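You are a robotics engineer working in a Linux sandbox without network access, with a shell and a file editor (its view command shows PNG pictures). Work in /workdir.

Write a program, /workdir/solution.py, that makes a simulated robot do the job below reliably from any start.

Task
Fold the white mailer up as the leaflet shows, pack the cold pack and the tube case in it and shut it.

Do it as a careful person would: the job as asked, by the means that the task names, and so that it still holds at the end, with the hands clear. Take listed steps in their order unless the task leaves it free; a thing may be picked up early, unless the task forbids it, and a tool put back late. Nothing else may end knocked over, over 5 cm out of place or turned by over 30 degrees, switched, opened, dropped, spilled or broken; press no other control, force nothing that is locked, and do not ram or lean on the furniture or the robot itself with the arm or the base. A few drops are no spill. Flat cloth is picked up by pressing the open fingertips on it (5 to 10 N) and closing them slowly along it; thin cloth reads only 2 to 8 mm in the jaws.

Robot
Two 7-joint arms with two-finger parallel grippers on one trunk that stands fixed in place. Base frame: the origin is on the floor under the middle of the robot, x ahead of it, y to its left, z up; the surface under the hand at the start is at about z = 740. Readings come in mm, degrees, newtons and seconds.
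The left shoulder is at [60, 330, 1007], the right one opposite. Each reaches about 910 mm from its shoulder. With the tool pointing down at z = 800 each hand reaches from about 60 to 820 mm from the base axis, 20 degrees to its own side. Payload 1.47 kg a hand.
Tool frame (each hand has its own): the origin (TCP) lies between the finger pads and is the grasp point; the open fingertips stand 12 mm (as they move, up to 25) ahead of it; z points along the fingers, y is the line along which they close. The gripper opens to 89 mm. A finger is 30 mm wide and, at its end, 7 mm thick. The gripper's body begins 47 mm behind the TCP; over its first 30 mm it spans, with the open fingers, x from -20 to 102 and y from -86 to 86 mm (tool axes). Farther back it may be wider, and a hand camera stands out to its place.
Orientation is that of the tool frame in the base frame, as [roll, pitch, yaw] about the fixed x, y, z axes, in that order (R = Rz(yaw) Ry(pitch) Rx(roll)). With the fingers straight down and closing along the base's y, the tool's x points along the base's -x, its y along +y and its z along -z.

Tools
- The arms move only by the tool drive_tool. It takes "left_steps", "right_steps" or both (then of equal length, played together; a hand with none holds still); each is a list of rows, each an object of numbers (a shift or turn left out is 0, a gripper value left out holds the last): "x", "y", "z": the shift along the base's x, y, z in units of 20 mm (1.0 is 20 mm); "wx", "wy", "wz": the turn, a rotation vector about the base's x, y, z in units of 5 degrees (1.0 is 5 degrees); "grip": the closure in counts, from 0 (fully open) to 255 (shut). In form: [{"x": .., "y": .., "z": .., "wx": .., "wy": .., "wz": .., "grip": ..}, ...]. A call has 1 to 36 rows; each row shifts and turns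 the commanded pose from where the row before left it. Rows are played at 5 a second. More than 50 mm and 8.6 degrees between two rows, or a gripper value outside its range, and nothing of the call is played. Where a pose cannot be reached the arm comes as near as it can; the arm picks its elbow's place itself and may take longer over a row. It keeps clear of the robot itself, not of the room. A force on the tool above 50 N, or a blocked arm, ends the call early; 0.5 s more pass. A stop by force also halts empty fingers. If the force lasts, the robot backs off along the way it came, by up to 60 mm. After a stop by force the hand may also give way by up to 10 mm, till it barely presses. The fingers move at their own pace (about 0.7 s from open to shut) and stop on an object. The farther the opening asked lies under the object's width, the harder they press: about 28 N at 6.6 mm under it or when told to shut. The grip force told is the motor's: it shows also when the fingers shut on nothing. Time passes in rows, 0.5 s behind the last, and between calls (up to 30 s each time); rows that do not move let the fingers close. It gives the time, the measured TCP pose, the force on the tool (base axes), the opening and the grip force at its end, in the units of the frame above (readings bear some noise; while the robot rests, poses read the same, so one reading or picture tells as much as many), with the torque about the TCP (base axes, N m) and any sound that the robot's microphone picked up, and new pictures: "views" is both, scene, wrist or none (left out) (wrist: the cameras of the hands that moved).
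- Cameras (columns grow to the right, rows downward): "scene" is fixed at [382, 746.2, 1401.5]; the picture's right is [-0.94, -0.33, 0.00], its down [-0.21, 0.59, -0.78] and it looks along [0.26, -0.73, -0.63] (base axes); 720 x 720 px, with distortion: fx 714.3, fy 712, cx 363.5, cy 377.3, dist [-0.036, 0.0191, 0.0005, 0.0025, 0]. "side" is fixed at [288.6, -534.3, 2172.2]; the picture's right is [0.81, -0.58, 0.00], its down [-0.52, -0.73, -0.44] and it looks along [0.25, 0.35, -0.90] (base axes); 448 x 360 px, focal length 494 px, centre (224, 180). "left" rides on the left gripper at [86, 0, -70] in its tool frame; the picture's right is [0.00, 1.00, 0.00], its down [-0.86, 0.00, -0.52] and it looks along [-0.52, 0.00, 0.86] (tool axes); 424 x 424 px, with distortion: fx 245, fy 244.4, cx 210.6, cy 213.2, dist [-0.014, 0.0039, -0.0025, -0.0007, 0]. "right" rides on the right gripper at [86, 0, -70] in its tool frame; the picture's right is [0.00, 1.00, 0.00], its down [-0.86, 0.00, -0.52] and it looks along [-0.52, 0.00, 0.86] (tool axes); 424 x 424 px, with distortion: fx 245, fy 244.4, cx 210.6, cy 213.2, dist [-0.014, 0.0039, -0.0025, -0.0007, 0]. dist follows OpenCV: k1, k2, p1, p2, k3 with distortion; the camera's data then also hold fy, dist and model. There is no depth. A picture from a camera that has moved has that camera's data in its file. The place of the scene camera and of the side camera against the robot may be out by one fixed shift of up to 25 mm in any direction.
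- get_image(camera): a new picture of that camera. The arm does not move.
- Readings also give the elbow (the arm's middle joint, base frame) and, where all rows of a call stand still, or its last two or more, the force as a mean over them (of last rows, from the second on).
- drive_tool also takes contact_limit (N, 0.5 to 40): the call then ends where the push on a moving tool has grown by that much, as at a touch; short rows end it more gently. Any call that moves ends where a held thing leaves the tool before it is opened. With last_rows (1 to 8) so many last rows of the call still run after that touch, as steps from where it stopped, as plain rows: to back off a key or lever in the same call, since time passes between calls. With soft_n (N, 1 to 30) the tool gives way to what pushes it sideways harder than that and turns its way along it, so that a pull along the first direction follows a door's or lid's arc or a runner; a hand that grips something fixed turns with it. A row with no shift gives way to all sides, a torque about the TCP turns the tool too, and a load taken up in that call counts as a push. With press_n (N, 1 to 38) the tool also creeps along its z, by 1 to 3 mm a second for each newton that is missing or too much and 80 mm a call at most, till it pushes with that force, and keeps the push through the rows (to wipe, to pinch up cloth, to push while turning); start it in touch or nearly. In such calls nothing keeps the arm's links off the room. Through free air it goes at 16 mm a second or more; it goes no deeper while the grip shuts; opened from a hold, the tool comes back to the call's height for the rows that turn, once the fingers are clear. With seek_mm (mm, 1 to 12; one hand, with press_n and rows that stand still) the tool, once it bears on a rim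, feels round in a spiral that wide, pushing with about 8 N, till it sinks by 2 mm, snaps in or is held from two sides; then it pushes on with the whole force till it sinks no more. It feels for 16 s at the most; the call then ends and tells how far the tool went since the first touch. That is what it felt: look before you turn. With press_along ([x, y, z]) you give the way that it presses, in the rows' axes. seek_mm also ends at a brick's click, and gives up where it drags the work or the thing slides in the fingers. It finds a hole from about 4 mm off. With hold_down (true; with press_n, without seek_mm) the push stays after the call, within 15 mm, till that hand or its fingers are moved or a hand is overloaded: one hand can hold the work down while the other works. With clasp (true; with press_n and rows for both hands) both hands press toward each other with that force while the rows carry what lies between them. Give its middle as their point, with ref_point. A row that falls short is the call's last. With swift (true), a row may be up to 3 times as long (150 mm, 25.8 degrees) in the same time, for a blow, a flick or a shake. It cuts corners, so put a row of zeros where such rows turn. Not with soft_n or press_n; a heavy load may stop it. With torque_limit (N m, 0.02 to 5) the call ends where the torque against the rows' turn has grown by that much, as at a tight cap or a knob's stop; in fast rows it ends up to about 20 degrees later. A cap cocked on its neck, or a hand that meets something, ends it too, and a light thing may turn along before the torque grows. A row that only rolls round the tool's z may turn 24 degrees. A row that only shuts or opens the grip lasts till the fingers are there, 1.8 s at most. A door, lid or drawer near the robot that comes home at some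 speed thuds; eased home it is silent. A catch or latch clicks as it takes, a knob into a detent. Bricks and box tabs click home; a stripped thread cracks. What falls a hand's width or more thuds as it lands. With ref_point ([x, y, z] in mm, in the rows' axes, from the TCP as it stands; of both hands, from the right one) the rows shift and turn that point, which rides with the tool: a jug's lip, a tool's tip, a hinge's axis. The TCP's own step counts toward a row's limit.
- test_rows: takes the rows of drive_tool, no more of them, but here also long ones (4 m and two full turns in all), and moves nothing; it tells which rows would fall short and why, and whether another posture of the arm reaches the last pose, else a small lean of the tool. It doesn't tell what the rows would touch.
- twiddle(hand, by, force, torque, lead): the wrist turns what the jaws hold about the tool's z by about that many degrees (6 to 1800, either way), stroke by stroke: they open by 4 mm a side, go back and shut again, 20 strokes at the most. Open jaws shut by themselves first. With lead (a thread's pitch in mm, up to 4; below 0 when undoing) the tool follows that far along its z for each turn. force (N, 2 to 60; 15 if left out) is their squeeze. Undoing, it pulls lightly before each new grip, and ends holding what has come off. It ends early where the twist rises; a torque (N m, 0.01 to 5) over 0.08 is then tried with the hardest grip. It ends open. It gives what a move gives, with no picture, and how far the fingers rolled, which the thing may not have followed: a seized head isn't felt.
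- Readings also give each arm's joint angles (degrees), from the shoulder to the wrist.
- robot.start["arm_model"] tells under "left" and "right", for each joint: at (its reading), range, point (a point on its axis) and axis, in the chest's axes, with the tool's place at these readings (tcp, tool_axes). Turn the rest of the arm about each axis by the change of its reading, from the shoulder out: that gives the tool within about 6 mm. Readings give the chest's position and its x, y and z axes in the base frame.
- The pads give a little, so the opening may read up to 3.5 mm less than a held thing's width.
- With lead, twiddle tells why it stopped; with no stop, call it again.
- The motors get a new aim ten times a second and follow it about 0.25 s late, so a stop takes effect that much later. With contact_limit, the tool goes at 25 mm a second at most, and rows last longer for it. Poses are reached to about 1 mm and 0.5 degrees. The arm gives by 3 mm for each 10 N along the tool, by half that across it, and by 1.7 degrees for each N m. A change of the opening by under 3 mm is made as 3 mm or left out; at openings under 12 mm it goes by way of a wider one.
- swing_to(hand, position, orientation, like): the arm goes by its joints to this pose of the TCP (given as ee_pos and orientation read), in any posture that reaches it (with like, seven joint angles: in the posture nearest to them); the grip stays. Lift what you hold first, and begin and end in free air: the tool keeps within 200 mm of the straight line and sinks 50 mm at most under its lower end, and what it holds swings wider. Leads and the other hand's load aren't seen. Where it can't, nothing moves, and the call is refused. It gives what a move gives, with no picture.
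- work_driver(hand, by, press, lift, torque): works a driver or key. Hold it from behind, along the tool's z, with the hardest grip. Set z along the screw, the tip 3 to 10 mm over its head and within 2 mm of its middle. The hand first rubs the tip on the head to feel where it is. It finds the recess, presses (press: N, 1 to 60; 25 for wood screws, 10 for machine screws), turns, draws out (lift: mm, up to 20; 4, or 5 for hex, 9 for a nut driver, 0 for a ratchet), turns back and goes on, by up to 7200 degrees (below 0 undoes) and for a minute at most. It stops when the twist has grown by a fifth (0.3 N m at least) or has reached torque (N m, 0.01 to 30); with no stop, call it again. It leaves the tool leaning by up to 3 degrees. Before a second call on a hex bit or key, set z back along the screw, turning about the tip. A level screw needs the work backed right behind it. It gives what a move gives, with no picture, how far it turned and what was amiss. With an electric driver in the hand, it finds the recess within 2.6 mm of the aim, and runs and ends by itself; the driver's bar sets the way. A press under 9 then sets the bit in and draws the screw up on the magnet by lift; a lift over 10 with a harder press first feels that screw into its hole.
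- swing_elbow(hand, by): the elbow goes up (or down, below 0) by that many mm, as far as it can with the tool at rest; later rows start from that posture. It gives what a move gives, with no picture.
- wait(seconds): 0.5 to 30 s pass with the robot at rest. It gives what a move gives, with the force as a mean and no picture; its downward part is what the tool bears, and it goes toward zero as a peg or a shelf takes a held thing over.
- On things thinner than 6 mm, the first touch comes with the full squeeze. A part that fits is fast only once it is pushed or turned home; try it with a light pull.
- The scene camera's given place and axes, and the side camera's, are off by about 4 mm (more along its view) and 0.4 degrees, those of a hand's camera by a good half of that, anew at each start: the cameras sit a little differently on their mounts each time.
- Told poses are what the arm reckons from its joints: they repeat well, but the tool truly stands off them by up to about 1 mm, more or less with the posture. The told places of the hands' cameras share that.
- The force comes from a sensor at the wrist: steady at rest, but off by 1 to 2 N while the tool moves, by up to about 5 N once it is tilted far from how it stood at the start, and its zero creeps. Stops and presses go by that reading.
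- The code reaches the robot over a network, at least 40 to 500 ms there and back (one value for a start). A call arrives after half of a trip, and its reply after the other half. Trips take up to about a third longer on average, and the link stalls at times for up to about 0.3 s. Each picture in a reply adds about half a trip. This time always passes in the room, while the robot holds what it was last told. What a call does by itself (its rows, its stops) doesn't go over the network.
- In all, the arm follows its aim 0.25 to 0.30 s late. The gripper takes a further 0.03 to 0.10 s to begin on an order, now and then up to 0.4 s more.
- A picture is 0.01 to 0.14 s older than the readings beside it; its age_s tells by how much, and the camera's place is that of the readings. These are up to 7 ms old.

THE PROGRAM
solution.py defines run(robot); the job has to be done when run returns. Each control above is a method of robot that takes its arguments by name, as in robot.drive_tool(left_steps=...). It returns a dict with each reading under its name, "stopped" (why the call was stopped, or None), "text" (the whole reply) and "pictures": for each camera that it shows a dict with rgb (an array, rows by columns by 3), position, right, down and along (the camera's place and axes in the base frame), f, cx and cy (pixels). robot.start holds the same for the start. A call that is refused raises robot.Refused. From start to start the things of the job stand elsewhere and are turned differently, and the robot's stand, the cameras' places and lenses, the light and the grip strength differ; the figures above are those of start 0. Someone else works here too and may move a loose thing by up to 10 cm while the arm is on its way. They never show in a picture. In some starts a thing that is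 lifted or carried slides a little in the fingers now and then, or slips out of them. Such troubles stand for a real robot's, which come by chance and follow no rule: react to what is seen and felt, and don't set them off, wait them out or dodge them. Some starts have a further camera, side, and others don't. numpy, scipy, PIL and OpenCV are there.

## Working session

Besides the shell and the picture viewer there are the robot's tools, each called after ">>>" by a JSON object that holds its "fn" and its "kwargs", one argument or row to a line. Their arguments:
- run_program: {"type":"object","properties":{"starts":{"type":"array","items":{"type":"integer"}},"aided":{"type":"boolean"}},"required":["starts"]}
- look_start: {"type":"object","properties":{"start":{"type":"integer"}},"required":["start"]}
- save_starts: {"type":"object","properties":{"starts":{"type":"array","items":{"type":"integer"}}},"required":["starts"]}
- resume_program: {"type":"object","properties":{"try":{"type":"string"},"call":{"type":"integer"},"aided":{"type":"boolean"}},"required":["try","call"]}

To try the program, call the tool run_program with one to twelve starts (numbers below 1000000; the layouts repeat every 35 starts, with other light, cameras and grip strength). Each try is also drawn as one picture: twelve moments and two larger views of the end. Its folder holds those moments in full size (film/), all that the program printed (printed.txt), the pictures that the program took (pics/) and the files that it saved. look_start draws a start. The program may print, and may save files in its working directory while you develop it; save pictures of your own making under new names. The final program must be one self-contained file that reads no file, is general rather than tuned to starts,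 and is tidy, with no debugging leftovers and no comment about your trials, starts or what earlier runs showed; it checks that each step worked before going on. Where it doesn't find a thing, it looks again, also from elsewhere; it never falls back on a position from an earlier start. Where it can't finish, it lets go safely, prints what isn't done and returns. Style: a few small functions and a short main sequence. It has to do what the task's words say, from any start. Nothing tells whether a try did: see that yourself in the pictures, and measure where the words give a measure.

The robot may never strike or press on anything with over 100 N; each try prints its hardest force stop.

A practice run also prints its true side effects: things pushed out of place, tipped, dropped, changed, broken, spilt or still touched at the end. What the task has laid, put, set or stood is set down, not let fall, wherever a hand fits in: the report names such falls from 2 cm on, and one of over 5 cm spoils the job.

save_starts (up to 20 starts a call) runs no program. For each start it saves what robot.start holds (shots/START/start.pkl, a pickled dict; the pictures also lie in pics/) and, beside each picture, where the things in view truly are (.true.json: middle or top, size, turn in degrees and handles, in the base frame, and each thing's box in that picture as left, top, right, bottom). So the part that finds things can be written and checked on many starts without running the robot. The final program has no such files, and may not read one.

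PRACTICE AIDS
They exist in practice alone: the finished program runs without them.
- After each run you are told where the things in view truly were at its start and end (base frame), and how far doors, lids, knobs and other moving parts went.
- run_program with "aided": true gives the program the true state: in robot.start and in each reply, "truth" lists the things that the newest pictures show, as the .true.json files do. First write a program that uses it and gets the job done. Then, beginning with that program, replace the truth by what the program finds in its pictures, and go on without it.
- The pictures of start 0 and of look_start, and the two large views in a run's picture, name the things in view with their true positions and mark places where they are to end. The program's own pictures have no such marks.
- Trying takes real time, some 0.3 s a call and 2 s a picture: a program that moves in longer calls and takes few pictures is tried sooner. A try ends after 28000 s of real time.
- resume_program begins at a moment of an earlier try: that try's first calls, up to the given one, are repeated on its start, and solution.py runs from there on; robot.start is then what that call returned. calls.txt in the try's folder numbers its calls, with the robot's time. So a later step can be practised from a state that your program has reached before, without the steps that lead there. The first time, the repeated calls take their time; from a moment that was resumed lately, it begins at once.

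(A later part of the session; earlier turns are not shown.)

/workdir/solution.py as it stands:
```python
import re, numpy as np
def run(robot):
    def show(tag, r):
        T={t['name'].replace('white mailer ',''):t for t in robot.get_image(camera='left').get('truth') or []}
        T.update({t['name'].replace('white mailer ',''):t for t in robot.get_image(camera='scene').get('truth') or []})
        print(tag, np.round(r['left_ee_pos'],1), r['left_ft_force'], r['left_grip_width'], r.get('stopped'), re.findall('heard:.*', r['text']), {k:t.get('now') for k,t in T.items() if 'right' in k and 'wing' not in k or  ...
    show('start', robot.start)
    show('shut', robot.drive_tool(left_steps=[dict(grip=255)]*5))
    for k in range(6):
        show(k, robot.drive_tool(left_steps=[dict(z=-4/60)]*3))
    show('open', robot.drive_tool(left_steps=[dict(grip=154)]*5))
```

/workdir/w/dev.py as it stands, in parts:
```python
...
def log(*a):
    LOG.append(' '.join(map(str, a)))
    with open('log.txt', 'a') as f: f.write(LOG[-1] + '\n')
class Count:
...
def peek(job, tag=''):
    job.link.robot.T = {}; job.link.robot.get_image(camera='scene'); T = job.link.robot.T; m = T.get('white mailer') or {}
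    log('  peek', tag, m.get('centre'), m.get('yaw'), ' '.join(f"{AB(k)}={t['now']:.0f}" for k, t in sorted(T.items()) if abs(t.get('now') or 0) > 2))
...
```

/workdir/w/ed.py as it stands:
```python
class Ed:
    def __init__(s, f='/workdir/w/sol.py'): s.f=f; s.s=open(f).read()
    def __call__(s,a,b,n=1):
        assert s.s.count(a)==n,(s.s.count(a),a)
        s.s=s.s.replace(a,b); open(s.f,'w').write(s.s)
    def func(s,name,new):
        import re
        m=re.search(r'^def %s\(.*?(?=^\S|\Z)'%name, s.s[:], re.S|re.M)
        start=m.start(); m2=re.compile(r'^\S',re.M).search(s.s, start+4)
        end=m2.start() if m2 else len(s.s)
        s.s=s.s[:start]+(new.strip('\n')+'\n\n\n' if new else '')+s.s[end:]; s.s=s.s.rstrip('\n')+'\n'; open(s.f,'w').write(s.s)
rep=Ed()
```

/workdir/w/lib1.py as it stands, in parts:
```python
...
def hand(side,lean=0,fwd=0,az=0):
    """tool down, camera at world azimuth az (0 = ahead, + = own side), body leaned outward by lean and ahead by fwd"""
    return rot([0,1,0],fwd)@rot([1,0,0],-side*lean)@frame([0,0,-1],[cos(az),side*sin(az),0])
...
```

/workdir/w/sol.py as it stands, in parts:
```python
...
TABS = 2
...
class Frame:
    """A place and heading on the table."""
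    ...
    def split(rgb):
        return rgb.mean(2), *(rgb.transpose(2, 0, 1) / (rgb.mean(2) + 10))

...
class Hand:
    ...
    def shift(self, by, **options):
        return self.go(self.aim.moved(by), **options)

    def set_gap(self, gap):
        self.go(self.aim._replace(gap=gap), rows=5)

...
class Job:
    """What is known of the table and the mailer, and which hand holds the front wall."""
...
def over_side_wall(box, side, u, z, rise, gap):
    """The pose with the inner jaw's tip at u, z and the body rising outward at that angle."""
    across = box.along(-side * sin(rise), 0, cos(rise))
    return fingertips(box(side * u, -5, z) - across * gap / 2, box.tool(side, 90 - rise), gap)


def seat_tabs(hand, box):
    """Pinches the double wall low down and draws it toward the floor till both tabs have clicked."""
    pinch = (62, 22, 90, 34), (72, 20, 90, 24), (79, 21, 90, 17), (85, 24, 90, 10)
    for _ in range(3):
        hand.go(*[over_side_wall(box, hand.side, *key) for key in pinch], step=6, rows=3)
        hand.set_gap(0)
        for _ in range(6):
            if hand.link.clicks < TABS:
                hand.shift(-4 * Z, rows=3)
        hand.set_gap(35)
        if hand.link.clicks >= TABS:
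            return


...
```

>>> {"fn": "resume_program", "kwargs": {
  "try": "077_start112",
  "call": 157,
  "aided": true
}}

```text
start 112: the program ran to its end; ended at 463 s after 26 calls; force stops 1, the hardest at 50 N; side effects: mailer is still touched; mailer front is still touched; picture: runs/078_start112/film.png
truly, at the start (base frame, mm): white mailer middle [562.0, 83.0, 741.0], turned -76.0 degrees; cold pack middle [565.0, 458.0, 748.0], turned -33.0 degrees; white mailer inside top [566.0, 84.0, 743.0], turned -76.0 degrees; tube case middle [501.0, -209.0, 751.0], turned -155.0 degrees; white mailer right front ear middle [508.0, -48.0, 741.0], turned to -0.0 degrees (shut 90.0, open 0.0); white mailer right outer wall middle [592.0, -38.0, 741.0], turned to -0.0 degrees (shut 90.0, open 0.0); white mailer right wall top middle [601.0, -72.0, 741.0], turned to 0.0 degrees (shut 90.0, open 0.0); white mailer front wall middle [479.0, 62.0, 741.0], turned to 0.0 degrees (shut 90.0, open 0.0); white mailer right inner wall middle [609.0, -106.0, 741.0], turned to 0.0 degrees (shut 90.0, open 0.0); white mailer left front ear middle [453.0, 173.0, 741.0], turned to -0.0 degrees (shut 90.0, open 0.0); white mailer left wall top middle [523.0, 238.0, 741.0], turned to 0.0 degrees (shut 90.0, open 0.0); white mailer left inner wall middle [515.0, 271.0, 741.0], turned to 0.0 degrees (shut 90.0, open 0.0); white mailer left outer wall middle [532.0, 204.0, 741.0], turned to -0.0 degrees (shut 90.0, open 0.0); white mailer right back ear middle [671.0, -7.0, 741.0], turned to 0.0 degrees (shut 90.0, open 0.0); white mailer back wall middle [645.0, 104.0, 741.0], turned to -0.0 degrees (shut 90.0, open 0.0); white mailer left back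 ear middle [616.0, 214.0, 741.0], turned to 0.0 degrees (shut 90.0, open 0.0)
truly, at the end (base frame, mm): white mailer middle [470.0, 0.0, 742.0], turned 90.0 degrees; cold pack middle [565.0, 458.0, 748.0], turned -33.0 degrees; white mailer inside top [466.0, 0.0, 743.0], turned 90.0 degrees; tube case middle [617.0, -323.0, 751.0], turned -156.0 degrees; white mailer right outer wall middle [470.0, 93.0, 773.0], turned to 89.6 degrees (shut 90.0, open 0.0); white mailer right inner wall middle [470.0, 86.0, 775.0], turned to 99.3 degrees (shut 90.0, open 0.0); white mailer right front ear middle [500.0, 90.0, 772.0], turned to 89.5 degrees (shut 90.0, open 0.0); white mailer right back ear middle [439.0, 90.0, 772.0], turned to 89.5 degrees (shut 90.0, open 0.0); white mailer front wall middle [524.0, -1.0, 773.0], turned to 90.2 degrees (shut 90.0, open 0.0); white mailer right wall top middle [470.0, 90.0, 805.0], turned to 79.9 degrees (shut 90.0, open 0.0); white mailer left front ear middle [499.0, -94.0, 772.0], turned to 81.8 degrees (shut 90.0, open 0.0); white mailer left back ear middle [438.0, -89.0, 772.0], turned to 91.3 degrees (shut 90.0, open 0.0); white mailer back wall middle [415.0, 0.0, 773.0], turned to 88.0 degrees (shut 90.0, open 0.0); white mailer right lid wing middle [413.0, 105.0, 857.0], turned to 1.2 degrees (shut 90.0, open 0.0); white mailer left outer wall middle [469.0, -125.0, 742.0], turned to 0.2 degrees (shut 90.0, open 0.0); white mailer lid middle [412.0, 0.0, 857.0], turned to 0.7 degrees (shut 90.0, open 0.0)
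truly, parts that move: white mailer right front ear turns from 90 (shut) to 0 (open) degrees: -0 at the start, -8.4 to 158.7 on the way, 89.5 at the end; white mailer right outer wall turns from 90 (shut) to 0 (open) degrees: -0 at the start, -0 to 90.4 on the way, 89.6 at the end; white mailer right wall top turns from 90 (shut) to 0 (open) degrees: 0 at the start, 0 to 90.4 on the way, 79.9 at the end; white mailer front wall turns from 90 (shut) to 0 (open) degrees: 0 at the start, 0 to 138.8 on the way, 90.2 at the end; white mailer right inner wall turns from 90 (shut) to 0 (open) degrees: 0 at the start, 0 to 109.9 on the way, 99.3 at the end; white mailer left front ear turns from 90 (shut) to 0 (open) degrees: -0 at the start, -8.4 to 160.7 on the way, 81.8 at the end; white mailer left wall top turns from 90 (shut) to 0 (open) degrees: 0 at the start, 0 to 0 on the way, -0 at the end; white mailer left inner wall turns from 90 (shut) to 0 (open) degrees: 0 at the start, 0 to 0 on the way, -0 at the end
start [474.   90.3 787.4] [0.2, -1.3, -2.9] 11.5 None [] {'right inner wall': 108.0, 'right outer wall': 89.8, 'right wall top': 69.5, 'right front ear': 89.5, 'front wall': 90.2, 'right back ear': 89.5, 'back wall': 84.1} [469.0, 1.0, 742.0] 90.0
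shut [474.   90.9 787.7] [-0.3, 1.9, -3.1] 9.7 None [] {'right inner wall': 109.9, 'right outer wall': 90.0, 'right wall top': 70.1, 'right front ear': 89.5, 'front wall': 90.3, 'right back ear': 89.5, 'back wall': 84.1} [469.0, 1.0, 742.0] 90.0
0 [474.5  90.6 787.2] [-3.4, 3.5, 5.0] 9.7 None [] {'right inner wall': 109.9, 'right outer wall': 90.1, 'right wall top': 70.2, 'right front ear': 89.6, 'front wall': 90.3, 'right back ear': 89.6, 'back wall': 84.1} [469.0, 1.0, 741.0] 90.0
1 [474.7  90.4 787.1] [-3.0, 4.8, 10.1] 9.2 None [] {'right inner wall': 109.8, 'right outer wall': 90.2, 'right wall top': 70.2, 'right front ear': 89.7, 'front wall': 90.3, 'right back ear': 89.8, 'back wall': 84.1} [470.0, 0.0, 741.0] 90.0
2 [475.1  89.8 786.9] [-7.7, 7.6, 19.8] 9.2 None [] {'right inner wall': 109.5, 'right outer wall': 90.3, 'right wall top': 70.6, 'right front ear': 89.8, 'front wall': 90.3, 'right back ear': 89.9, 'back wall': 84.1} [470.0, 0.0, 741.0] 90.0
3 [475.3  89.7 786.8] [-10.2, 8.0, 26.9] 9.2 None [] {'right inner wall': 108.8, 'right outer wall': 90.3, 'right wall top': 71.3, 'right front ear': 89.8, 'front wall': 90.4, 'right back ear': 89.9, 'back wall': 84.1} [470.0, 0.0, 741.0] 90.0
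4 [475.6  89.5 786.5] [-14.2, 10.3, 34.7] 9.2 None [] {'right inner wall': 106.5, 'right outer wall': 90.3, 'right wall top': 73.7, 'right front ear': 89.8, 'front wall': 90.4, 'right back ear': 89.9, 'back wall': 84.1} [470.0, 0.0, 741.0] 89.0
5 [475.8  89.4 785.6] [-15.2, 11.9, 39.5] 9.7 None ['heard: click, click'] {'right inner wall': 99.9, 'right outer wall': 90.4, 'right wall top': 80.5, 'right front ear': 89.9, 'front wall': 90.4, 'right back ear': 90.0, 'back wall': 86.0} [470.0, 0.0, 741.0] 89.0
open [472.7  87.7 767.9] [-0.2, -0.3, 0.6] 32.9 stopped in row 1 (left hand): the force on the tool passed its limit at 50 N (the readings are from after the stop); the commanded pose is now the measured one [] {'right inner wall': 99.3, 'right outer wall': 89.6, 'right front ear': 89.5, 'right back ear': 89.5, 'front wall': 90.2, 'right wall top': 79.9, 'back wall': 88.0} [470.0, 0.0, 742.0] 90.0
```

```bash
cd /workdir; cp w/sol.py solution.py; cat > w/pulls.py <<'E'
import glob,sys,numpy as np
for r in sorted(sum([glob.glob(f'runs/{a}*') for a in sys.argv[1:]],[])):
    L=[l.split() for l in open(r+'/calls.txt') if l[0].isdigit()]; t=np.array([float(l[1]) for l in L]); k=[l[3] for l in L]; d=np.diff(np.r_[0,t])
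    w=[i for i in range(len(L)) if k[i]=='wait' and 10<d[i]<12]
    out=[]
    if w:
        i=w[0]
        while i<len(L)-6 and len(out)<3 and t[i]<t[w[0]]+260:
            # three long drives, a short one (shut), then equal short ones
            if all(k[j]=='drive_tool' for j in range(i,i+6)) and d[i]>3.2 and d[i+1]>3.2 and 2.6<d[i+2]<4.3 and d[i+3]<2.4 and d[i+4]<1.7:
                n=0
                while k[i+4+n]=='drive_tool' and d[i+4+n]<1.7 and abs(d[i+4+n]-d[i+4])<0.3: n+=1
                out.append(n); i+=4
            i+=1
    print(r[5:],out,end='; ')
E
python3 w/pulls.py 066 068 069 070 076 077; echo; for r in runs/06[689]* runs/076*; do echo -n "${r:5} "; awk '/^STEP 8/{f=1} /^STEP 9/{f=0} f&&/ fit /{match($0,/BW=[0-9\/]+/); printf "%s ", substr($0,RSTART,RLENGTH)} f&&/click/{match($0,/F\[[^]]*\]/); printf "%s ", substr($0,RSTART,RLENGTH)} /^STEP 10/{g=1} /^STEP 11/{g=0} g&&/click/{match($0,/F\[[^]]*\]/); printf "| %s ", substr($0,RSTART,RLENGTH)}' $r/log.txt; echo; done
```

```text
066_start13 [5, 4]; 066_start14 []; 066_start20 [3, 3]; 066_start24 [1, 1]; 066_start27 [4, 5]; 066_start9 [5]; 068_start12 [4]; 068_start14 [3, 5]; 068_start18 [4, 4]; 068_start21 [6, 5]; 068_start34 [4, 4]; 068_start8 [4, 5]; 069_start35 [5, 4]; 069_start36 [4, 4]; 069_start38 [4, 4]; 069_start40 [4]; 069_start42 [5, 4]; 069_start44 [4, 3]; 069_start45 [5, 5]; 069_start46 [4, 4]; 069_start50 [3, 5]; 069_start54 [2, 5]; 070_start51 [2, 4]; 070_start52 [5, 4]; 070_start57 [4, 3]; 070_start58 [3]; 070_start60 [3]; 070_start61 [5, 5]; 070_start63 [1, 5]; 070_start64 [5]; 070_start65 [5]; 070_start66 [4, 5]; 070_start67 [4, 1]; 070_start68 []; 076_start103 [2, 2]; 076_start104 []; 076_start72 [5]; 076_start74 [4, 4]; 076_start84 [3, 5]; 076_start90 [4, 4]; 076_start92 []; 076_start98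 [4, 2]; 077_start105 [5, 5]; 077_start106 [6, 5]; 077_start107 [4, 4]; 077_start108 [5]; 077_start109 [4, 4]; 077_start110 [3]; 077_start111 [6, 3]; 077_start112 [6, 5]; 077_start113 [5]; 077_start114 [4, 4]; 077_start115 [5, 5]; 077_start116 [4]; 
066_start13 BW=88/87 F[-11.5   7.6  29.7] BW=89/88 | F[-11.5  -8.5  31.4] 
066_start14 
066_start20 BW=89/88 F[-9.3  5.2 22.8] BW=89/88 | F[-7.2 -7.2 19.1] 
066_start24 BW=88/86 F[-5.   4.6 13.5] BW=89/88 | F[-6.  -5.1 12. ] 
066_start27 BW=90/88 F[-10.4  -9.   29.6] BW=89/88 | F[-11.3   9.5  29.8] 
066_start9 BW=90/88 F[-12.3  -9.4  37.6] BW=89/88 BW=89/88 BW=89 BW=89 BW=89 BW=89/88 BW=89/88 BW=89 BW=90 BW=89 BW=89/88 BW=89/88 BW=89 BW=89 BW=89 BW=89/88 BW=89/88 
068_start12 BW=88/86 F[-10.1   8.1  31.3] BW=89/88 | F[ 1.5 -2.8  0.7] 
068_start14 BW=88/86 F[-9.6  3.3 26.3] BW=89/88 | F[-14.7 -11.1  38.5] 
068_start18 BW=90/88 F[-8.5  4.9 26.6] BW=89/88 | F[-10.2  -8.   30.2] 
068_start21 BW=84/83 F[-14.3  -6.9  38.5] BW=89/88 | F[-14.8  10.4  38.7] 
068_start34 BW=89/88 F[-10.1  -3.8  29.8] BW=89/88 | F[-9.8  9.2 29. ] 
068_start8 BW=90/88 F[-10.9   5.6  29.6] BW=89/88 | F[-10.2 -10.4  30.6] 
069_start35 BW=86/85 F[-13.8 -10.   34.3] BW=89/88 | F[-9.2  5.7 23.2] 
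069_start36 BW=89/88 F[-9.9 -7.1 25. ] BW=89/88 | F[-9.4  6.8 25.9] 
069_start38 BW=88/86 F[-9.8  7.4 26.4] BW=89/88 | F[-10.6  -9.   27.9] 
069_start40 BW=87/86 F[-4.5  2.5 12.9] BW=89/88 | F[-10.1  -8.   28.7] 
069_start42 BW=88/86 F[-12.3   9.3  32.1] BW=89/88 | F[-6.7 -7.  23. ] 
069_start44 BW=90/88 F[-12.2  -9.4  32.3] BW=89/88 | F[-7.5  6.6 19.8] 
069_start45 BW=88/86 F[-13.    8.   31.7] BW=89/88 | F[-10.7  -8.4  32.5] 
069_start46 BW=87/86 F[-9.3 -7.9 23.6] BW=89/88 | F[-9.5  7.  23.4] 
069_start50 BW=87/86 F[-8.1  6.  23.1] BW=89/88 | F[-13.   -9.3  34.2] 
069_start54 BW=90/88 F[-7.9  7.5 23.9] BW=89/88 | F[-14.1 -11.3  37. ] 
076_start103 BW=89/87 F[-6.  -7.4 20.9] BW=89/88 | F[-6.5  8.1 21.6] 
076_start104 BW=89/87 F[ 0.7 -0.5  0. ] BW=89/88 | F[-0.4 -0.1 -0.5] 
076_start72 BW=86/85 F[ 0.6 -0.2  0. ] BW=89/88 | F[-15.3   9.9  36. ] 
076_start74 BW=90/88 F[-9.8 10.9 31.5] BW=89/88 | F[-10.4  -8.3  31.1] 
076_start84 BW=89/88 F[-7.9  4.3 21.3] BW=89/88 | F[-12.3  -9.7  31.7] 
076_start90 BW=89/87 F[-10.3   6.1  30.7] BW=89/88 | F[-9.8 -9.5 30.9] 
076_start92 
076_start98 BW=90/88 F[-10.5  -9.8  34.9] BW=89/88 | F[-8.6  7.6 22.2] 
```

```bash
cd /workdir; for r in runs/06[689]* runs/076*; do grep -h "click" $r/log.txt | sed -E 's/.* [lr] \[([^]]*)\] F\[([^]]*)\] w([0-9.]+) g([0-9-]+).*heard:(.*)/g\4 w\3 F \2 p \1 \5/' | sed "s/^/${r:14} /"; done | sort -k2,2 | head -70; echo; grep -B12 -A3 "click" runs/076_start104/log.txt | cut -c1-90,130-220 | head -42
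```

```text
40 g12 w9.6 F -4.5  2.5 12.9 p 474  93 787  click, click
44 g16 w9.5 F -7.5  6.6 19.8 p 477  92 786  click, click
20 g19 w9.6 F -7.2 -7.2 19.1 p 470 -87 785  click, click
35 g19 w9.6 F -9.2  5.7 23.2 p 534  92 786  click, click
84 g19 w9.6 F -7.9  4.3 21.3 p 471  90 786  click, click
42 g20 w9.7 F -6.7 -7.  23.  p 479 -90 785  click, click
46 g20 w9.6 F -9.3 -7.9 23.6 p 527 -92 786  click, click
14 g21 w9.6 F -9.6  3.3 26.3 p 469  91 788  click, click
24 g21 w9.7 F -5.   4.6 13.5 p 524  95 786  click, click
24 g21 w9.7 F -6.  -5.1 12.  p 525 -88 787  click, click
46 g21 w9.6 F -9.5  7.  23.4 p 530  90 786  click, click
103 g22 w9.5 F -6.5  8.1 21.6 p 471  90 786  click, click
103 g23 w9.5 F -6.  -7.4 20.9 p 468 -91 786  click, click
20 g23 w9.6 F -9.3  5.2 22.8 p 469  93 786  click, click
36 g24 w9.6 F -9.4  6.8 25.9 p 478  91 786  click, click
36 g24 w9.6 F -9.9 -7.1 25.  p 476 -91 786  click, click
104 g25 w9.6 F -0.4 -0.1 -0.5 p 473  90 788  click, click
18 g25 w9.6 F -8.5  4.9 26.6 p 472  94 786  click, click
38 g25 w9.6 F -10.6  -9.   27.9 p 476 -90 787  click, click
38 g25 w9.6 F -9.8  7.4 26.4 p 473  92 786  click, click
72 g25 w9.5 F  0.6 -0.2  0.  p 476 -88 788  click, click
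98 g25 w9.6 F -10.5  -9.8  34.9 p 473 -92 787  click, click
13 g26 w9.6 F -11.5   7.6  29.7 p 522  92 786  click, click
74 g26 w9.6 F -10.4  -8.3  31.1 p 475 -91 787  click, click
12 g27 w9.7 F  1.5 -2.8  0.7 p 477 -91 788  click, click
21 g27 w9.7 F -14.3  -6.9  38.5 p 474 -93 785  click, click
27 g27 w9.6 F -11.3   9.5  29.8 p 478  90 785  click, click
50 g27 w9.6 F -8.1  6.  23.1 p 473  87 784  click, click
74 g27 w9.6 F -9.8 10.9 31.5 p 470  89 787  click, click
9 g27 w9.6 F -12.3  -9.4  37.6 p 470 -93 786  click, click
98 g27 w9.6 F -8.6  7.6 22.2 p 472  90 786  click, click
104 g28 w9.6 F  0.7 -0.5  0.  p 470 -94 788  click, click
12 g28 w9.7 F -10.1   8.1  31.3 p 476  91 786  click, click
13 g28 w9.6 F -11.5  -8.5  31.4 p 526 -89 787  click, click
14 g28 w9.6 F -14.7 -11.1  38.5 p 474 -91 788  click, click
18 g28 w9.6 F -10.2  -8.   30.2 p 472 -88 786  click, click
21 g28 w9.7 F -14.8  10.4  38.7 p 477  90 787  click, click
27 g28 w9.6 F -10.4  -9.   29.6 p 474 -92 786  click, click
34 g28 w9.5 F -10.1  -3.8  29.8 p 469 -94 786  click, click
34 g28 w9.5 F -9.8  9.2 29.  p 473  87 786  click, click
35 g28 w9.6 F -13.8 -10.   34.3 p 529 -90 787  click, click
40 g28 w9.6 F -10.1  -8.   28.7 p 475 -89 786  click, click
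42 g28 w9.7 F -12.3   9.3  32.1 p 478  90 786  click, click
44 g28 w9.5 F -12.2  -9.4  32.3 p 472 -90 787  click, click
45 g28 w9.6 F -10.7  -8.4  32.5 p 484 -92 786  click, click
45 g28 w9.6 F -13.    8.   31.7 p 480  91 787  click, click
50 g28 w9.6 F -13.   -9.3  34.2 p 479 -94 785  click, click
54 g28 w9.4 F -14.1 -11.3  37.  p 474 -90 787  click, click
54 g28 w9.4 F -7.9  7.5 23.9 p 470  91 787  click, click
72 g28 w9.5 F -15.3   9.9  36.  p 482  94 787  click, click
8 g28 w9.6 F -10.2 -10.4  30.6 p 473 -88 784  click, click
8 g28 w9.6 F -10.9   5.6  29.6 p 471  93 787  click, click
84 g28 w9.6 F -12.3  -9.7  31.7 p 476 -92 784  click, click
90 g28 w9.5 F -10.3   6.1  30.7 p 471  94 786  click, click
90 g28 w9.5 F -9.8 -9.5 30.9 p 474 -88 787  click, click

STEP 8 roll_side_wall call 161 t 395.2
   #162 drive t401 r [349 -92 784] F[0.4 0.1 0.2] w0.0 g23 J[-48  21  65 154  88  35 -70] 
   #163 drive t403 r [396 -93 785] F[-1.4 -0.1  1.4] w0.0 g23 J[-44  26  58 147  80  32 -6
   #164 wait t413 l [520  33 793] F[ 0.5  0.5 10.1] w3.2 g26 J[ -6  37  44 108 -34  48 1450 g23 J[-44  26  59 147  80  32 -64] 
   #165 drive t417 r [ 402 -223  864] F[0.4 0.1 0. ] w0.0 g23 J[-68  -1  56 148  62  67 -5
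   #166 drive t421 r [ 436 -208  964] F[ 0.6 -0.1  0.2] w0.0 g22 J[-71 -52  64 130  54  86
  fit #167 ok [465.5  -3.8  89.4] moved [ 0.4 -0.3  0.2] err [ 0.5 -1.8  0.4] sd [1.  1.5 87 ROW=20/20
   #168 drive t425 r [ 488 -273  768] F[ 0.4 -0.1  0. ] w0.0 g23 J[-64  36  56 134  18  34
   #169 drive t429 r [ 470 -120  860] F[ 0.5 -0.6  0.3] w0.0 g23 J[-64  24  80 139  32  30
   #170 drive t433 r [470 -81 795] F[-0.2  0.6  2.3] w42.8 g1 J[ -8  20  37 129 -14  33  4
   #171 drive t437 r [470 -94 789] F[0.3 0.1 0. ] w10.4 g0 J[ -4  21  34 127 -19  37  44] d thing left the tool; the commanded pose is now the measured one
   #172 drive t438 r [470 -94 788] F[0.7 0.2 0. ] w10.4 g0 J[ -4  21  34 127 -19  37  45] 
   #173 drive t440 r [470 -94 788] F[ 0.7 -0.5  0. ] w9.6 g28 J[ -4  21  34 127 -19  37  4
   #174 drive t442 r [470 -94 788] F[ 0.4 -0.1 -0.1] w35.2 g0 J[ -4  21  34 127 -19  37  4
   #175 drive t443 r [469 -94 888] F[ 0.4  0.1 -0.1] w35.2 g0 J[ -8   8  39 124  -6  50  3
   #176 drive t446 r [ 493 -249  907] F[0.3 0.  0. ] w0.0 g20 J[-28   3  21 130  45  62 -3
--
   #195 drive t477 r [519 -37 793] F[-1.6 -3.4 12.1] w2.8 g24 J[ -6  36  43 109 -32  47 14
   #196 drive t479 r [520 -37 793] F[-1.1 -2.6 10.6] w2.8 g25 J[ -6  36  43 109 -32  48 14
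   #197 drive t484 l [494 268 858] F[-1.1  0.  -0.3] w0.0 g23 J[-32  10  24 130  44  57 -3
   #198 drive t488 l [437 203 963] F[-0.3 -0.3 -0.2] w0.0 g23 J[-36 -22  45 133  28  64  8
  fit #199 ok [467.1  -1.   89.4] moved [ 0.1 -0.3 -0.1] err [0.1 1.  0.4] sd [1.  1.5 0.4LOW=20
STATE 10 {'box': [467.08, -0.95, 89.38], 'edge': 347.25, 'lid_side': -1, 'rolled': [-1], '0, 1), 'back wall': (89, 1), 'lid': (0, 1.5), 'left front ear': (83, 5), 'left back ear': (
STEP 10 roll_side_wall call 199 t 487.6
   #200 drive t492 l [496 268 769] F[-0.6  0.3  0. ] w0.0 g22 J[-31  24  24 130  45  45 -4
   #201 drive t496 l [473 114 860] F[-0.4  0.8 -0.1] w0.0 g23 J[-20   8  35 135  56  43 -3
   #202 drive t500 l [474  76 795] F[-0.7 -0.9  1.9] w42.8 g0 J[ 10  18  20 127  -3  33  3
   #203 drive t504 l [474  89 788] F[ 0.7  0.3 -1. ] w10.0 g2 J[ 13  19  17 126  -9  36  3eld thing left the tool; the commanded pose is now the measured one
   #204 drive t505 l [474  89 788] F[0.  0.1 0.3] w9.6 g1 J[ 13  19  17 126  -9  36  36] 
   #205 drive t507 l [473  90 788] F[-0.4 -0.1 -0.5] w9.6 g25 J[ 13  19  17 126  -9  36  3
   #206 drive t509 l [473  89 788] F[-0.2 -0.4 -0.1] w35.2 g0 J[ 13  19  17 126  -9  36  3
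   #207 drive t511 l [473  90 887] F[-0.3 -0.2 -0.5] w35.6 g0 J[ 11   8  19 122  -3  51  3
   #208 drive t513 l [500 244 908] F[-0.8  0.3  0. ] w0.0 g20 J[-10   4   4 128  46  63 -3
```

```bash
cd /workdir/w; python3 - <<'E'
from ed import rep
rep('''        hand.set_gap(0)
        for _ in range(6):
            if hand.link.clicks < TABS:
                hand.shift(-4 * Z, rows=3)
        hand.set_gap(35)
''','''        hand.set_gap(0)
        pulled = 0
        while hand.link.clicks < TABS and pulled < 24:
            hand.shift(-4 * Z, rows=3)
            pulled += 4
        hand.shift(0.7 * pulled * Z)
        hand.set_gap(35)
''')
E
cd ..; cat w/sol.py w/dev.py > solution.py; cat >> solution.py <<'E'
def run(robot):
    global JOB
    JOB = job = Job(Count(robot, 157)); hand = job.hands[1]; box = Frame(469.5, 0.7, 89.7)
    p = over_side_wall(box, 1, 85, 24, 90, 10); log(p.tip, hand.aim.tip)
    hand.set_gap(0); hand.shift(-12 * Z, rows=6); hand.shift(8.4 * Z); hand.set_gap(35); peek(job, 'after short round')
    seat_tabs(hand, box); peek(job, 'after seat'); print('clicks', job.link.clicks)
    hand.shift(Z * 100); peek(job, 'end')
E
```

```text
(no output)
```

>>> {"fn": "resume_program", "kwargs": {
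  "try": "077_start112",
  "call": 157,
  "aided": true
}}

```text
start 112: the program ran to its end; ended at 469 s after 17 calls; force stops 0; side effects: mailer front is still touched; picture: runs/079_start112/film.png
truly, at the start (base frame, mm): white mailer middle [562.0, 83.0, 741.0], turned -76.0 degrees; cold pack middle [565.0, 458.0, 748.0], turned -33.0 degrees; white mailer inside top [566.0, 84.0, 743.0], turned -76.0 degrees; tube case middle [501.0, -209.0, 751.0], turned -155.0 degrees; white mailer right front ear middle [508.0, -48.0, 741.0], turned to -0.0 degrees (shut 90.0, open 0.0); white mailer right outer wall middle [592.0, -38.0, 741.0], turned to -0.0 degrees (shut 90.0, open 0.0); white mailer right wall top middle [601.0, -72.0, 741.0], turned to 0.0 degrees (shut 90.0, open 0.0); white mailer front wall middle [479.0, 62.0, 741.0], turned to 0.0 degrees (shut 90.0, open 0.0); white mailer right inner wall middle [609.0, -106.0, 741.0], turned to 0.0 degrees (shut 90.0, open 0.0); white mailer left front ear middle [453.0, 173.0, 741.0], turned to -0.0 degrees (shut 90.0, open 0.0); white mailer left wall top middle [523.0, 238.0, 741.0], turned to 0.0 degrees (shut 90.0, open 0.0); white mailer left inner wall middle [515.0, 271.0, 741.0], turned to 0.0 degrees (shut 90.0, open 0.0); white mailer left outer wall middle [532.0, 204.0, 741.0], turned to -0.0 degrees (shut 90.0, open 0.0); white mailer right back ear middle [671.0, -7.0, 741.0], turned to 0.0 degrees (shut 90.0, open 0.0); white mailer back wall middle [645.0, 104.0, 741.0], turned to -0.0 degrees (shut 90.0, open 0.0); white mailer left back ear middle [616.0, 214.0, 741.0], turned to 0.0 degrees (shut 90.0, open 0.0)
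truly, at the end (base frame, mm): white mailer middle [470.0, 0.0, 742.0], turned 90.0 degrees; cold pack middle [565.0, 458.0, 748.0], turned -33.0 degrees; white mailer inside top [466.0, 0.0, 743.0], turned 90.0 degrees; tube case middle [617.0, -323.0, 751.0], turned -156.0 degrees; white mailer front wall middle [523.0, 0.0, 773.0], turned to 90.3 degrees (shut 90.0, open 0.0); white mailer left front ear middle [500.0, -93.0, 771.0], turned to 81.8 degrees (shut 90.0, open 0.0); white mailer right lid wing middle [412.0, 105.0, 857.0], turned to 1.2 degrees (shut 90.0, open 0.0); white mailer right wall top middle [469.0, 90.0, 805.0], turned to 80.2 degrees (shut 90.0, open 0.0); white mailer left back ear middle [438.0, -89.0, 772.0], turned to 91.3 degrees (shut 90.0, open 0.0); white mailer right inner wall middle [469.0, 87.0, 775.0], turned to 99.0 degrees (shut 90.0, open 0.0); white mailer right outer wall middle [469.0, 94.0, 773.0], turned to 89.6 degrees (shut 90.0, open 0.0); white mailer lid middle [412.0, 0.0, 857.0], turned to 0.7 degrees (shut 90.0, open 0.0); white mailer left outer wall middle [470.0, -125.0, 742.0], turned to 0.2 degrees (shut 90.0, open 0.0); white mailer back wall middle [414.0, 0.0, 773.0], turned to 87.9 degrees (shut 90.0, open 0.0); white mailer right front ear middle [499.0, 90.0, 772.0], turned to 89.5 degrees (shut 90.0, open 0.0); white mailer right back ear middle [438.0, 90.0, 773.0], turned to 89.5 degrees (shut 90.0, open 0.0)
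truly, parts that move: white mailer right front ear turns from 90 (shut) to 0 (open) degrees: -0 at the start, -0 to 89.9 on the way, 89.5 at the end; white mailer right outer wall turns from 90 (shut) to 0 (open) degrees: -0 at the start, -0 to 90.4 on the way, 89.6 at the end; white mailer right wall top turns from 90 (shut) to 0 (open) degrees: 0 at the start, 0 to 80.8 on the way, 80.2 at the end; white mailer front wall turns from 90 (shut) to 0 (open) degrees: 0 at the start, 0 to 90.5 on the way, 90.3 at the end; white mailer right inner wall turns from 90 (shut) to 0 (open) degrees: 0 at the start, 0 to 110.2 on the way, 99 at the end; white mailer left front ear turns from 90 (shut) to 0 (open) degrees: -0 at the start, -0 to 81.8 on the way, 81.8 at the end; white mailer left wall top turns from 90 (shut) to 0 (open) degrees: 0 at the start, 0 to 0 on the way, 0 at the end; white mailer left inner wall turns from 90 (shut) to 0 (open) degrees: 0 at the start, 0 to 0 on the way, 0 at the end
clicks 2
```

```bash
cd /workdir; sed -E 's/J\[[^]]*\]//' runs/079*/log.txt | cut -c1-170
```

```text
[475.   90.7 764.2] [474.   90.3 763.4]
   #158 drive t445 l [474  91 788] F[-0.1  2.2 -2.7] w9.7 g28  
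   #159 drive t447 l [475  90 787] F[-9.4  8.1 22.1] w9.2 g28  
   #160 drive t448 l [475  90 787] F[-1.2  3.   2.4] w9.2 g28  
   #161 drive t450 l [474  90 785] F[-0.1 -0.2  0.1] w35.2 g0  
  peek after short round [469.0, 0.0, 742.0] 90.0 BW=84 FW=90 LBE=91 LFE=82 RBE=90 RFE=90 RIW=107 ROW=90 RWT=72
   #163 drive t454 l [474  90 789] F[ 0.4 -0.1 -1.4] w9.7 g1  
   #164 drive t456 l [475  91 789] F[ 0.  -0.1  0.3] w9.7 g26  
   #165 drive t457 l [475  91 789] F[-3.1  1.7  7.3] w9.7 g25  
   #166 drive t458 l [475  90 789] F[-6.7  4.2 17.7] w9.2 g26  
   #167 drive t460 l [475  90 789] F[-10.    5.6  22.5] w9.2 g25  
   #168 drive t461 l [475  90 789] F[-12.5   6.5  30.3] w9.7 g25  
   #169 drive t463 l [476  90 788] F[-14.2   7.7  36.4] w9.7 g26   heard: click, click
   #170 drive t464 l [476  90 787] F[0.6 0.  5.2] w9.7 g25  
   #171 drive t466 l [476  90 787] F[-0.3 -0.2  0.3] w35.2 g0  
  peek after seat [470.0, 0.0, 742.0] 90.0 BW=88 FW=90 LBE=91 LFE=82 RFE=90 RIW=99 ROW=90 RWT=80
   #173 drive t468 l [475  91 884] F[-0.2  0.   0.2] w35.2 g0  
  peek end [470.0, 0.0, 741.0] 90.0 BW=88 FW=90 LBE=91 LFE=82 RFE=90 RIW=99 ROW=90 RWT=80
```

```bash
cd /workdir; cp w/sol.py solution.py; for r in runs/06[0-9]*; do [ -f $r/log.txt ] && grep -h -B2 "^TROUBLE.*\(left the tool\|slipped\)" $r/log.txt | sed -E 's/J\[[^]]*\]//' | cut -c1-130 | sed "s/^/${r:5} /"; done | head -50; grep -h "slip\|left the tool" runs/07[07]*/printed.txt
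```

```text
064_start13    #15 drive t28 l [609 384 785] F[-0.2  0.  -0.7] w55.2 g22  
064_start13    #16 drive t30 l [628 480 785] F[-0.2  0.   0.1] w46.4 g0  stopped in row 4 (left hand): the held thing left the tool; the comma
064_start13 TROUBLE Trouble('stopped in row 4 (left hand): the held thing left the tool; the commanded pose is now the measured one')
066_start24   in hand [ 0.6 -2.5  1. ] est [723.7 527.2 763.6] ([725.0, 523.0, 764.0], -80.0, 0)
066_start24    #276 drive t673 l [695 430 786] F[0.4 0.5 0.6] w44.3 g0  stopped in row 5 (left hand): the held thing left the tool; the comman
066_start24 TROUBLE Trouble('stopped in row 5 (left hand): the held thing left the tool; the commanded pose is now the measured one')
068_start18   in hand [-1.2 -2.7 -0.8] est [610.4 329.  763.8] ([612.0, 328.0, 765.0], -35.0, 0)
068_start18    #301 drive t672 l [597 273 786] F[ 0.6  0.3 -0.4] w47.2 g0  stopped in row 8 (left hand): the held thing left the tool; the com
068_start18 TROUBLE Trouble('stopped in row 8 (left hand): the held thing left the tool; the commanded pose is now the measured one')
068_start18 --
068_start18   in hand [-1.4 -0.5 -1.8] est [599.4 290.3 761.5] ([602.0, 290.0, 764.0], 4.0, 0)
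068_start18    #331 drive t712 l [594 266 786] F[ 0.4 -0.1 -0.3] w47.2 g0  stopped in row 4 (left hand): the held thing left the tool; the com
068_start18 TROUBLE Trouble('stopped in row 4 (left hand): the held thing left the tool; the commanded pose is now the measured one')
069_start42   in hand [ 0.9 -2.6  0.4] est [565.1 458.3 763.7] ([565.0, 458.0, 764.0], -33.0, 0)
069_start42    #269 drive t630 l [576 330 786] F[-0.1  0.2  0.2] w47.2 g0  stopped in row 9 (left hand): the held thing left the tool; the com
069_start42 TROUBLE Trouble('stopped in row 9 (left hand): the held thing left the tool; the commanded pose is now the measured one')
069_start50   in hand [-0.6 -5.6  2. ] est [ 640.6 -308.1  767.8] ([640.0, -308.0, 766.0], -88.0, 0)
069_start50    #318 drive t692 r [ 596 -227  787] F[-0.5  0.8  1.9] w40.0 g0  stopped in row 5 (right hand): the held thing left the tool; the
069_start50 TROUBLE Trouble('stopped in row 5 (right hand): the held thing left the tool; the commanded pose is now the measured one')
pack: stopped in row 10 (left hand): the held thing left the tool; the commanded pose is now the measured one
pack: stopped in row 7 (right hand): the held thing left the tool; the commanded pose is now the measured one
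pack: stopped in row 9 (left hand): the held thing left the tool; the commanded pose is now the measured one
```

>>> {"fn": "run_program", "kwargs": {
  "starts": [117,118,119,120,121,122,123,124,125,126,127,128]
}}

```text
start 117: the program ran to its end; ended at 734 s after 351 calls; force stops 0; side effects: none; picture: runs/080_start117/film.png
truly, at the start (base frame, mm): white mailer middle [679.0, 142.0, 741.0], turned 47.0 degrees; cold pack middle [628.0, 465.0, 748.0], turned -71.0 degrees; white mailer inside top [676.0, 145.0, 743.0], turned 47.0 degrees; tube case middle [647.0, -162.0, 751.0], turned -98.0 degrees; white mailer left inner wall middle [545.0, 1.0, 741.0], turned to 0.0 degrees (shut 90.0, open 0.0); white mailer left wall top middle [569.0, 26.0, 741.0], turned to 0.0 degrees (shut 90.0, open 0.0); white mailer left outer wall middle [593.0, 51.0, 741.0], turned to -0.0 degrees (shut 90.0, open 0.0); white mailer left back ear middle [539.0, 117.0, 741.0], turned to 0.0 degrees (shut 90.0, open 0.0); white mailer left front ear middle [662.0, 1.0, 741.0], turned to -0.0 degrees (shut 90.0, open 0.0); white mailer left lid wing middle [483.0, 182.0, 741.0], turned to 0.0 degrees (shut 90.0, open 0.0); white mailer back wall middle [616.0, 201.0, 741.0], turned to -0.0 degrees (shut 90.0, open 0.0); white mailer front wall middle [740.0, 83.0, 741.0], turned to 0.0 degrees (shut 90.0, open 0.0); white mailer lid middle [555.0, 258.0, 741.0], turned to -0.0 degrees (shut 90.0, open 0.0); white mailer tuck flap middle [497.0, 313.0, 741.0], turned to -0.0 degrees (shut 90.0, open 0.0)
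truly, at the end (base frame, mm): white mailer middle [473.0, 2.0, 741.0], turned 90.0 degrees; cold pack middle [479.0, -2.0, 751.0], turned -91.0 degrees; white mailer inside top [469.0, 2.0, 743.0], turned 90.0 degrees; tube case middle [476.0, 1.0, 771.0], turned -91.0 degrees; white mailer right wall top middle [473.0, 92.0, 805.0], turned to 80.2 degrees (shut 90.0, open 0.0); white mailer left wall top middle [472.0, -89.0, 805.0], turned to 80.3 degrees (shut 90.0, open 0.0); white mailer left lid wing middle [471.0, -81.0, 779.0], turned to 89.1 degrees (shut 90.0, open 0.0); white mailer right lid wing middle [472.0, 81.0, 779.0], turned to 96.2 degrees (shut 90.0, open 0.0); white mailer right back ear middle [443.0, 92.0, 771.0], turned to 89.5 degrees (shut 90.0, open 0.0); white mailer left back ear middle [443.0, -88.0, 771.0], turned to 89.5 degrees (shut 90.0, open 0.0); white mailer right outer wall middle [473.0, 95.0, 773.0], turned to 89.6 degrees (shut 90.0, open 0.0); white mailer right inner wall middle [473.0, 88.0, 775.0], turned to 99.0 degrees (shut 90.0, open 0.0); white mailer left outer wall middle [472.0, -92.0, 773.0], turned to 89.6 degrees (shut 90.0, open 0.0); white mailer left inner wall middle [472.0, -85.0, 775.0], turned to 98.9 degrees (shut 90.0, open 0.0); white mailer lid middle [472.0, 2.0, 802.0], turned to 91.3 degrees (shut 90.0, open 0.0); white mailer right front ear middle [504.0, 92.0, 772.0], turned to 89.5 degrees (shut 90.0, open 0.0)
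truly, parts that move: white mailer left inner wall turns from 90 (shut) to 0 (open) degrees: 0 at the start, 0 to 109.8 on the way, 98.9 at the end; white mailer left wall top turns from 90 (shut) to 0 (open) degrees: 0 at the start, 0 to 99.2 on the way, 80.3 at the end; white mailer left outer wall turns from 90 (shut) to 0 (open) degrees: -0 at the start, -0.6 to 90.3 on the way, 89.6 at the end; white mailer left back ear turns from 90 (shut) to 0 (open) degrees: 0 at the start, -27.3 to 165.5 on the way, 89.5 at the end; white mailer left front ear turns from 90 (shut) to 0 (open) degrees: -0 at the start, -7.2 to 158.3 on the way, 89.5 at the end; white mailer left lid wing turns from 90 (shut) to 0 (open) degrees: 0 at the start, -6.6 to 172 on the way, 89.1 at the end; white mailer back wall turns from 90 (shut) to 0 (open) degrees: -0 at the start, -0.1 to 146.2 on the way, 91.2 at the end; white mailer front wall turns from 90 (shut) to 0 (open) degrees: 0 at the start, 0 to 138.2 on the way, 89.2 at the end
The mailer is folded, packed and shut.

start 118: the program ran to its end; ended at 744 s after 350 calls; force stops 0; side effects: none; picture: runs/080_start118/film.png
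truly, at the start (base frame, mm): white mailer middle [672.0, 162.0, 741.0], turned 73.0 degrees; cold pack middle [608.0, 381.0, 748.0], turned -117.0 degrees; white mailer inside top [668.0, 163.0, 743.0], turned 73.0 degrees; tube case middle [581.0, -244.0, 751.0], turned 96.0 degrees; white mailer tuck flap middle [434.0, 236.0, 741.0], turned to -0.0 degrees (shut 90.0, open 0.0); white mailer right lid wing middle [541.0, 313.0, 741.0], turned to 0.0 degrees (shut 90.0, open 0.0); white mailer lid middle [510.0, 212.0, 741.0], turned to -0.0 degrees (shut 90.0, open 0.0); white mailer left inner wall middle [614.0, -23.0, 741.0], turned to 0.0 degrees (shut 90.0, open 0.0); white mailer left wall top middle [625.0, 9.0, 741.0], turned to 0.0 degrees (shut 90.0, open 0.0); white mailer left lid wing middle [479.0, 112.0, 741.0], turned to 0.0 degrees (shut 90.0, open 0.0); white mailer left back ear middle [558.0, 78.0, 741.0], turned to 0.0 degrees (shut 90.0, open 0.0); white mailer back wall middle [590.0, 188.0, 741.0], turned to -0.0 degrees (shut 90.0, open 0.0); white mailer right back ear middle [625.0, 296.0, 741.0], turned to 0.0 degrees (shut 90.0, open 0.0); white mailer left outer wall middle [635.0, 43.0, 741.0], turned to -0.0 degrees (shut 90.0, open 0.0); white mailer right outer wall middle [709.0, 281.0, 741.0], turned to -0.0 degrees (shut 90.0, open 0.0); white mailer left front ear middle [719.0, 29.0, 741.0], turned to -0.0 degrees (shut 90.0, open 0.0)
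truly, at the end (base frame, mm): white mailer middle [524.0, 3.0, 741.0], turned 91.0 degrees; cold pack middle [529.0, -1.0, 751.0], turned -90.0 degrees; white mailer inside top [520.0, 3.0, 743.0], turned 91.0 degrees; tube case middle [526.0, 4.0, 771.0], turned 91.0 degrees; white mailer right wall top middle [523.0, 93.0, 805.0], turned to 80.8 degrees (shut 90.0, open 0.0); white mailer left wall top middle [525.0, -87.0, 805.0], turned to 80.1 degrees (shut 90.0, open 0.0); white mailer left lid wing middle [523.0, -79.0, 779.0], turned to 89.4 degrees (shut 90.0, open 0.0); white mailer left back ear middle [495.0, -87.0, 771.0], turned to 89.5 degrees (shut 90.0, open 0.0); white mailer right back ear middle [493.0, 93.0, 771.0], turned to 89.5 degrees (shut 90.0, open 0.0); white mailer right lid wing middle [522.0, 83.0, 779.0], turned to 95.7 degrees (shut 90.0, open 0.0); white mailer right outer wall middle [523.0, 97.0, 773.0], turned to 89.6 degrees (shut 90.0, open 0.0); white mailer right inner wall middle [523.0, 90.0, 775.0], turned to 98.5 degrees (shut 90.0, open 0.0); white mailer left outer wall middle [525.0, -90.0, 773.0], turned to 89.6 degrees (shut 90.0, open 0.0); white mailer left inner wall middle [525.0, -83.0, 775.0], turned to 99.1 degrees (shut 90.0, open 0.0); white mailer lid middle [524.0, 3.0, 802.0], turned to 91.3 degrees (shut 90.0, open 0.0); white mailer right front ear middle [554.0, 94.0, 772.0], turned to 89.5 degrees (shut 90.0, open 0.0)
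truly, parts that move: white mailer tuck flap turns from 90 (shut) to 0 (open) degrees: -0 at the start, -0 to 121 on the way, 88.3 at the end; white mailer right lid wing turns from 90 (shut) to 0 (open) degrees: 0 at the start, 0 to 172 on the way, 95.7 at the end; white mailer lid turns from 90 (shut) to 0 (open) degrees: -0 at the start, -34.5 to 91.3 on the way, 91.3 at the end; white mailer left inner wall turns from 90 (shut) to 0 (open) degrees: 0 at the start, 0 to 110.3 on the way, 99.1 at the end; white mailer left wall top turns from 90 (shut) to 0 (open) degrees: 0 at the start, 0 to 98.7 on the way, 80.1 at the end; white mailer left lid wing turns from 90 (shut) to 0 (open) degrees: 0 at the start, -9.9 to 172 on the way, 89.4 at the end; white mailer left back ear turns from 90 (shut) to 0 (open) degrees: 0 at the start, -23.5 to 170 on the way, 89.5 at the end; white mailer back wall turns from 90 (shut) to 0 (open) degrees: -0 at the start, -0.1 to 144.8 on the way, 91.2 at the end
The mailer is folded, packed and shut.

start 119: the program ran to its end; ended at 718 s after 351 calls; force stops 0; side effects: none; picture: runs/080_start119/film.png
truly, at the start (base frame, mm): white mailer middle [544.0, 140.0, 741.0], turned -49.0 degrees; cold pack middle [458.0, 399.0, 748.0], turned -68.0 degrees; white mailer inside top [547.0, 143.0, 743.0], turned -49.0 degrees; tube case middle [620.0, -237.0, 751.0], turned 170.0 degrees; white mailer right front ear middle [555.0, -1.0, 741.0], turned to -0.0 degrees (shut 90.0, open 0.0); white mailer front wall middle [479.0, 84.0, 741.0], turned to 0.0 degrees (shut 90.0, open 0.0); white mailer right outer wall middle [626.0, 45.0, 741.0], turned to -0.0 degrees (shut 90.0, open 0.0);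 white mailer right wall top middle [648.0, 19.0, 741.0], turned to 0.0 degrees (shut 90.0, open 0.0); white mailer right inner wall middle [671.0, -7.0, 741.0], turned to 0.0 degrees (shut 90.0, open 0.0); white mailer left front ear middle [406.0, 171.0, 741.0], turned to -0.0 degrees (shut 90.0, open 0.0); white mailer right back ear middle [682.0, 109.0, 741.0], turned to 0.0 degrees (shut 90.0, open 0.0); white mailer left outer wall middle [462.0, 235.0, 741.0], turned to -0.0 degrees (shut 90.0, open 0.0); white mailer back wall middle [609.0, 196.0, 741.0], turned to -0.0 degrees (shut 90.0, open 0.0)
truly, at the end (base frame, mm): white mailer middle [463.0, 1.0, 741.0], turned 92.0 degrees; cold pack middle [468.0, -2.0, 751.0], turned -89.0 degrees; white mailer inside top [459.0, 1.0, 743.0], turned 92.0 degrees; tube case middle [465.0, 1.0, 771.0], turned 92.0 degrees; white mailer right wall top middle [460.0, 91.0, 805.0], turned to 80.1 degrees (shut 90.0, open 0.0); white mailer left wall top middle [465.0, -89.0, 805.0], turned to 80.3 degrees (shut 90.0, open 0.0); white mailer right lid wing middle [459.0, 80.0, 779.0], turned to 95.7 degrees (shut 90.0, open 0.0); white mailer right back ear middle [431.0, 90.0, 771.0], turned to 89.5 degrees (shut 90.0, open 0.0); white mailer left lid wing middle [464.0, -82.0, 779.0], turned to 89.1 degrees (shut 90.0, open 0.0); white mailer left back ear middle [435.0, -90.0, 771.0], turned to 89.5 degrees (shut 90.0, open 0.0); white mailer right outer wall middle [460.0, 94.0, 773.0], turned to 89.6 degrees (shut 90.0, open 0.0); white mailer right inner wall middle [460.0, 87.0, 775.0], turned to 99.1 degrees (shut 90.0, open 0.0); white mailer left outer wall middle [465.0, -93.0, 773.0], turned to 89.6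 degrees (shut 90.0, open 0.0); white mailer left inner wall middle [465.0, -86.0, 775.0], turned to 98.9 degrees (shut 90.0, open 0.0); white mailer right front ear middle [491.0, 92.0, 772.0], turned to 89.5 degrees (shut 90.0, open 0.0); white mailer lid middle [462.0, 1.0, 802.0], turned to 91.3 degrees (shut 90.0, open 0.0)
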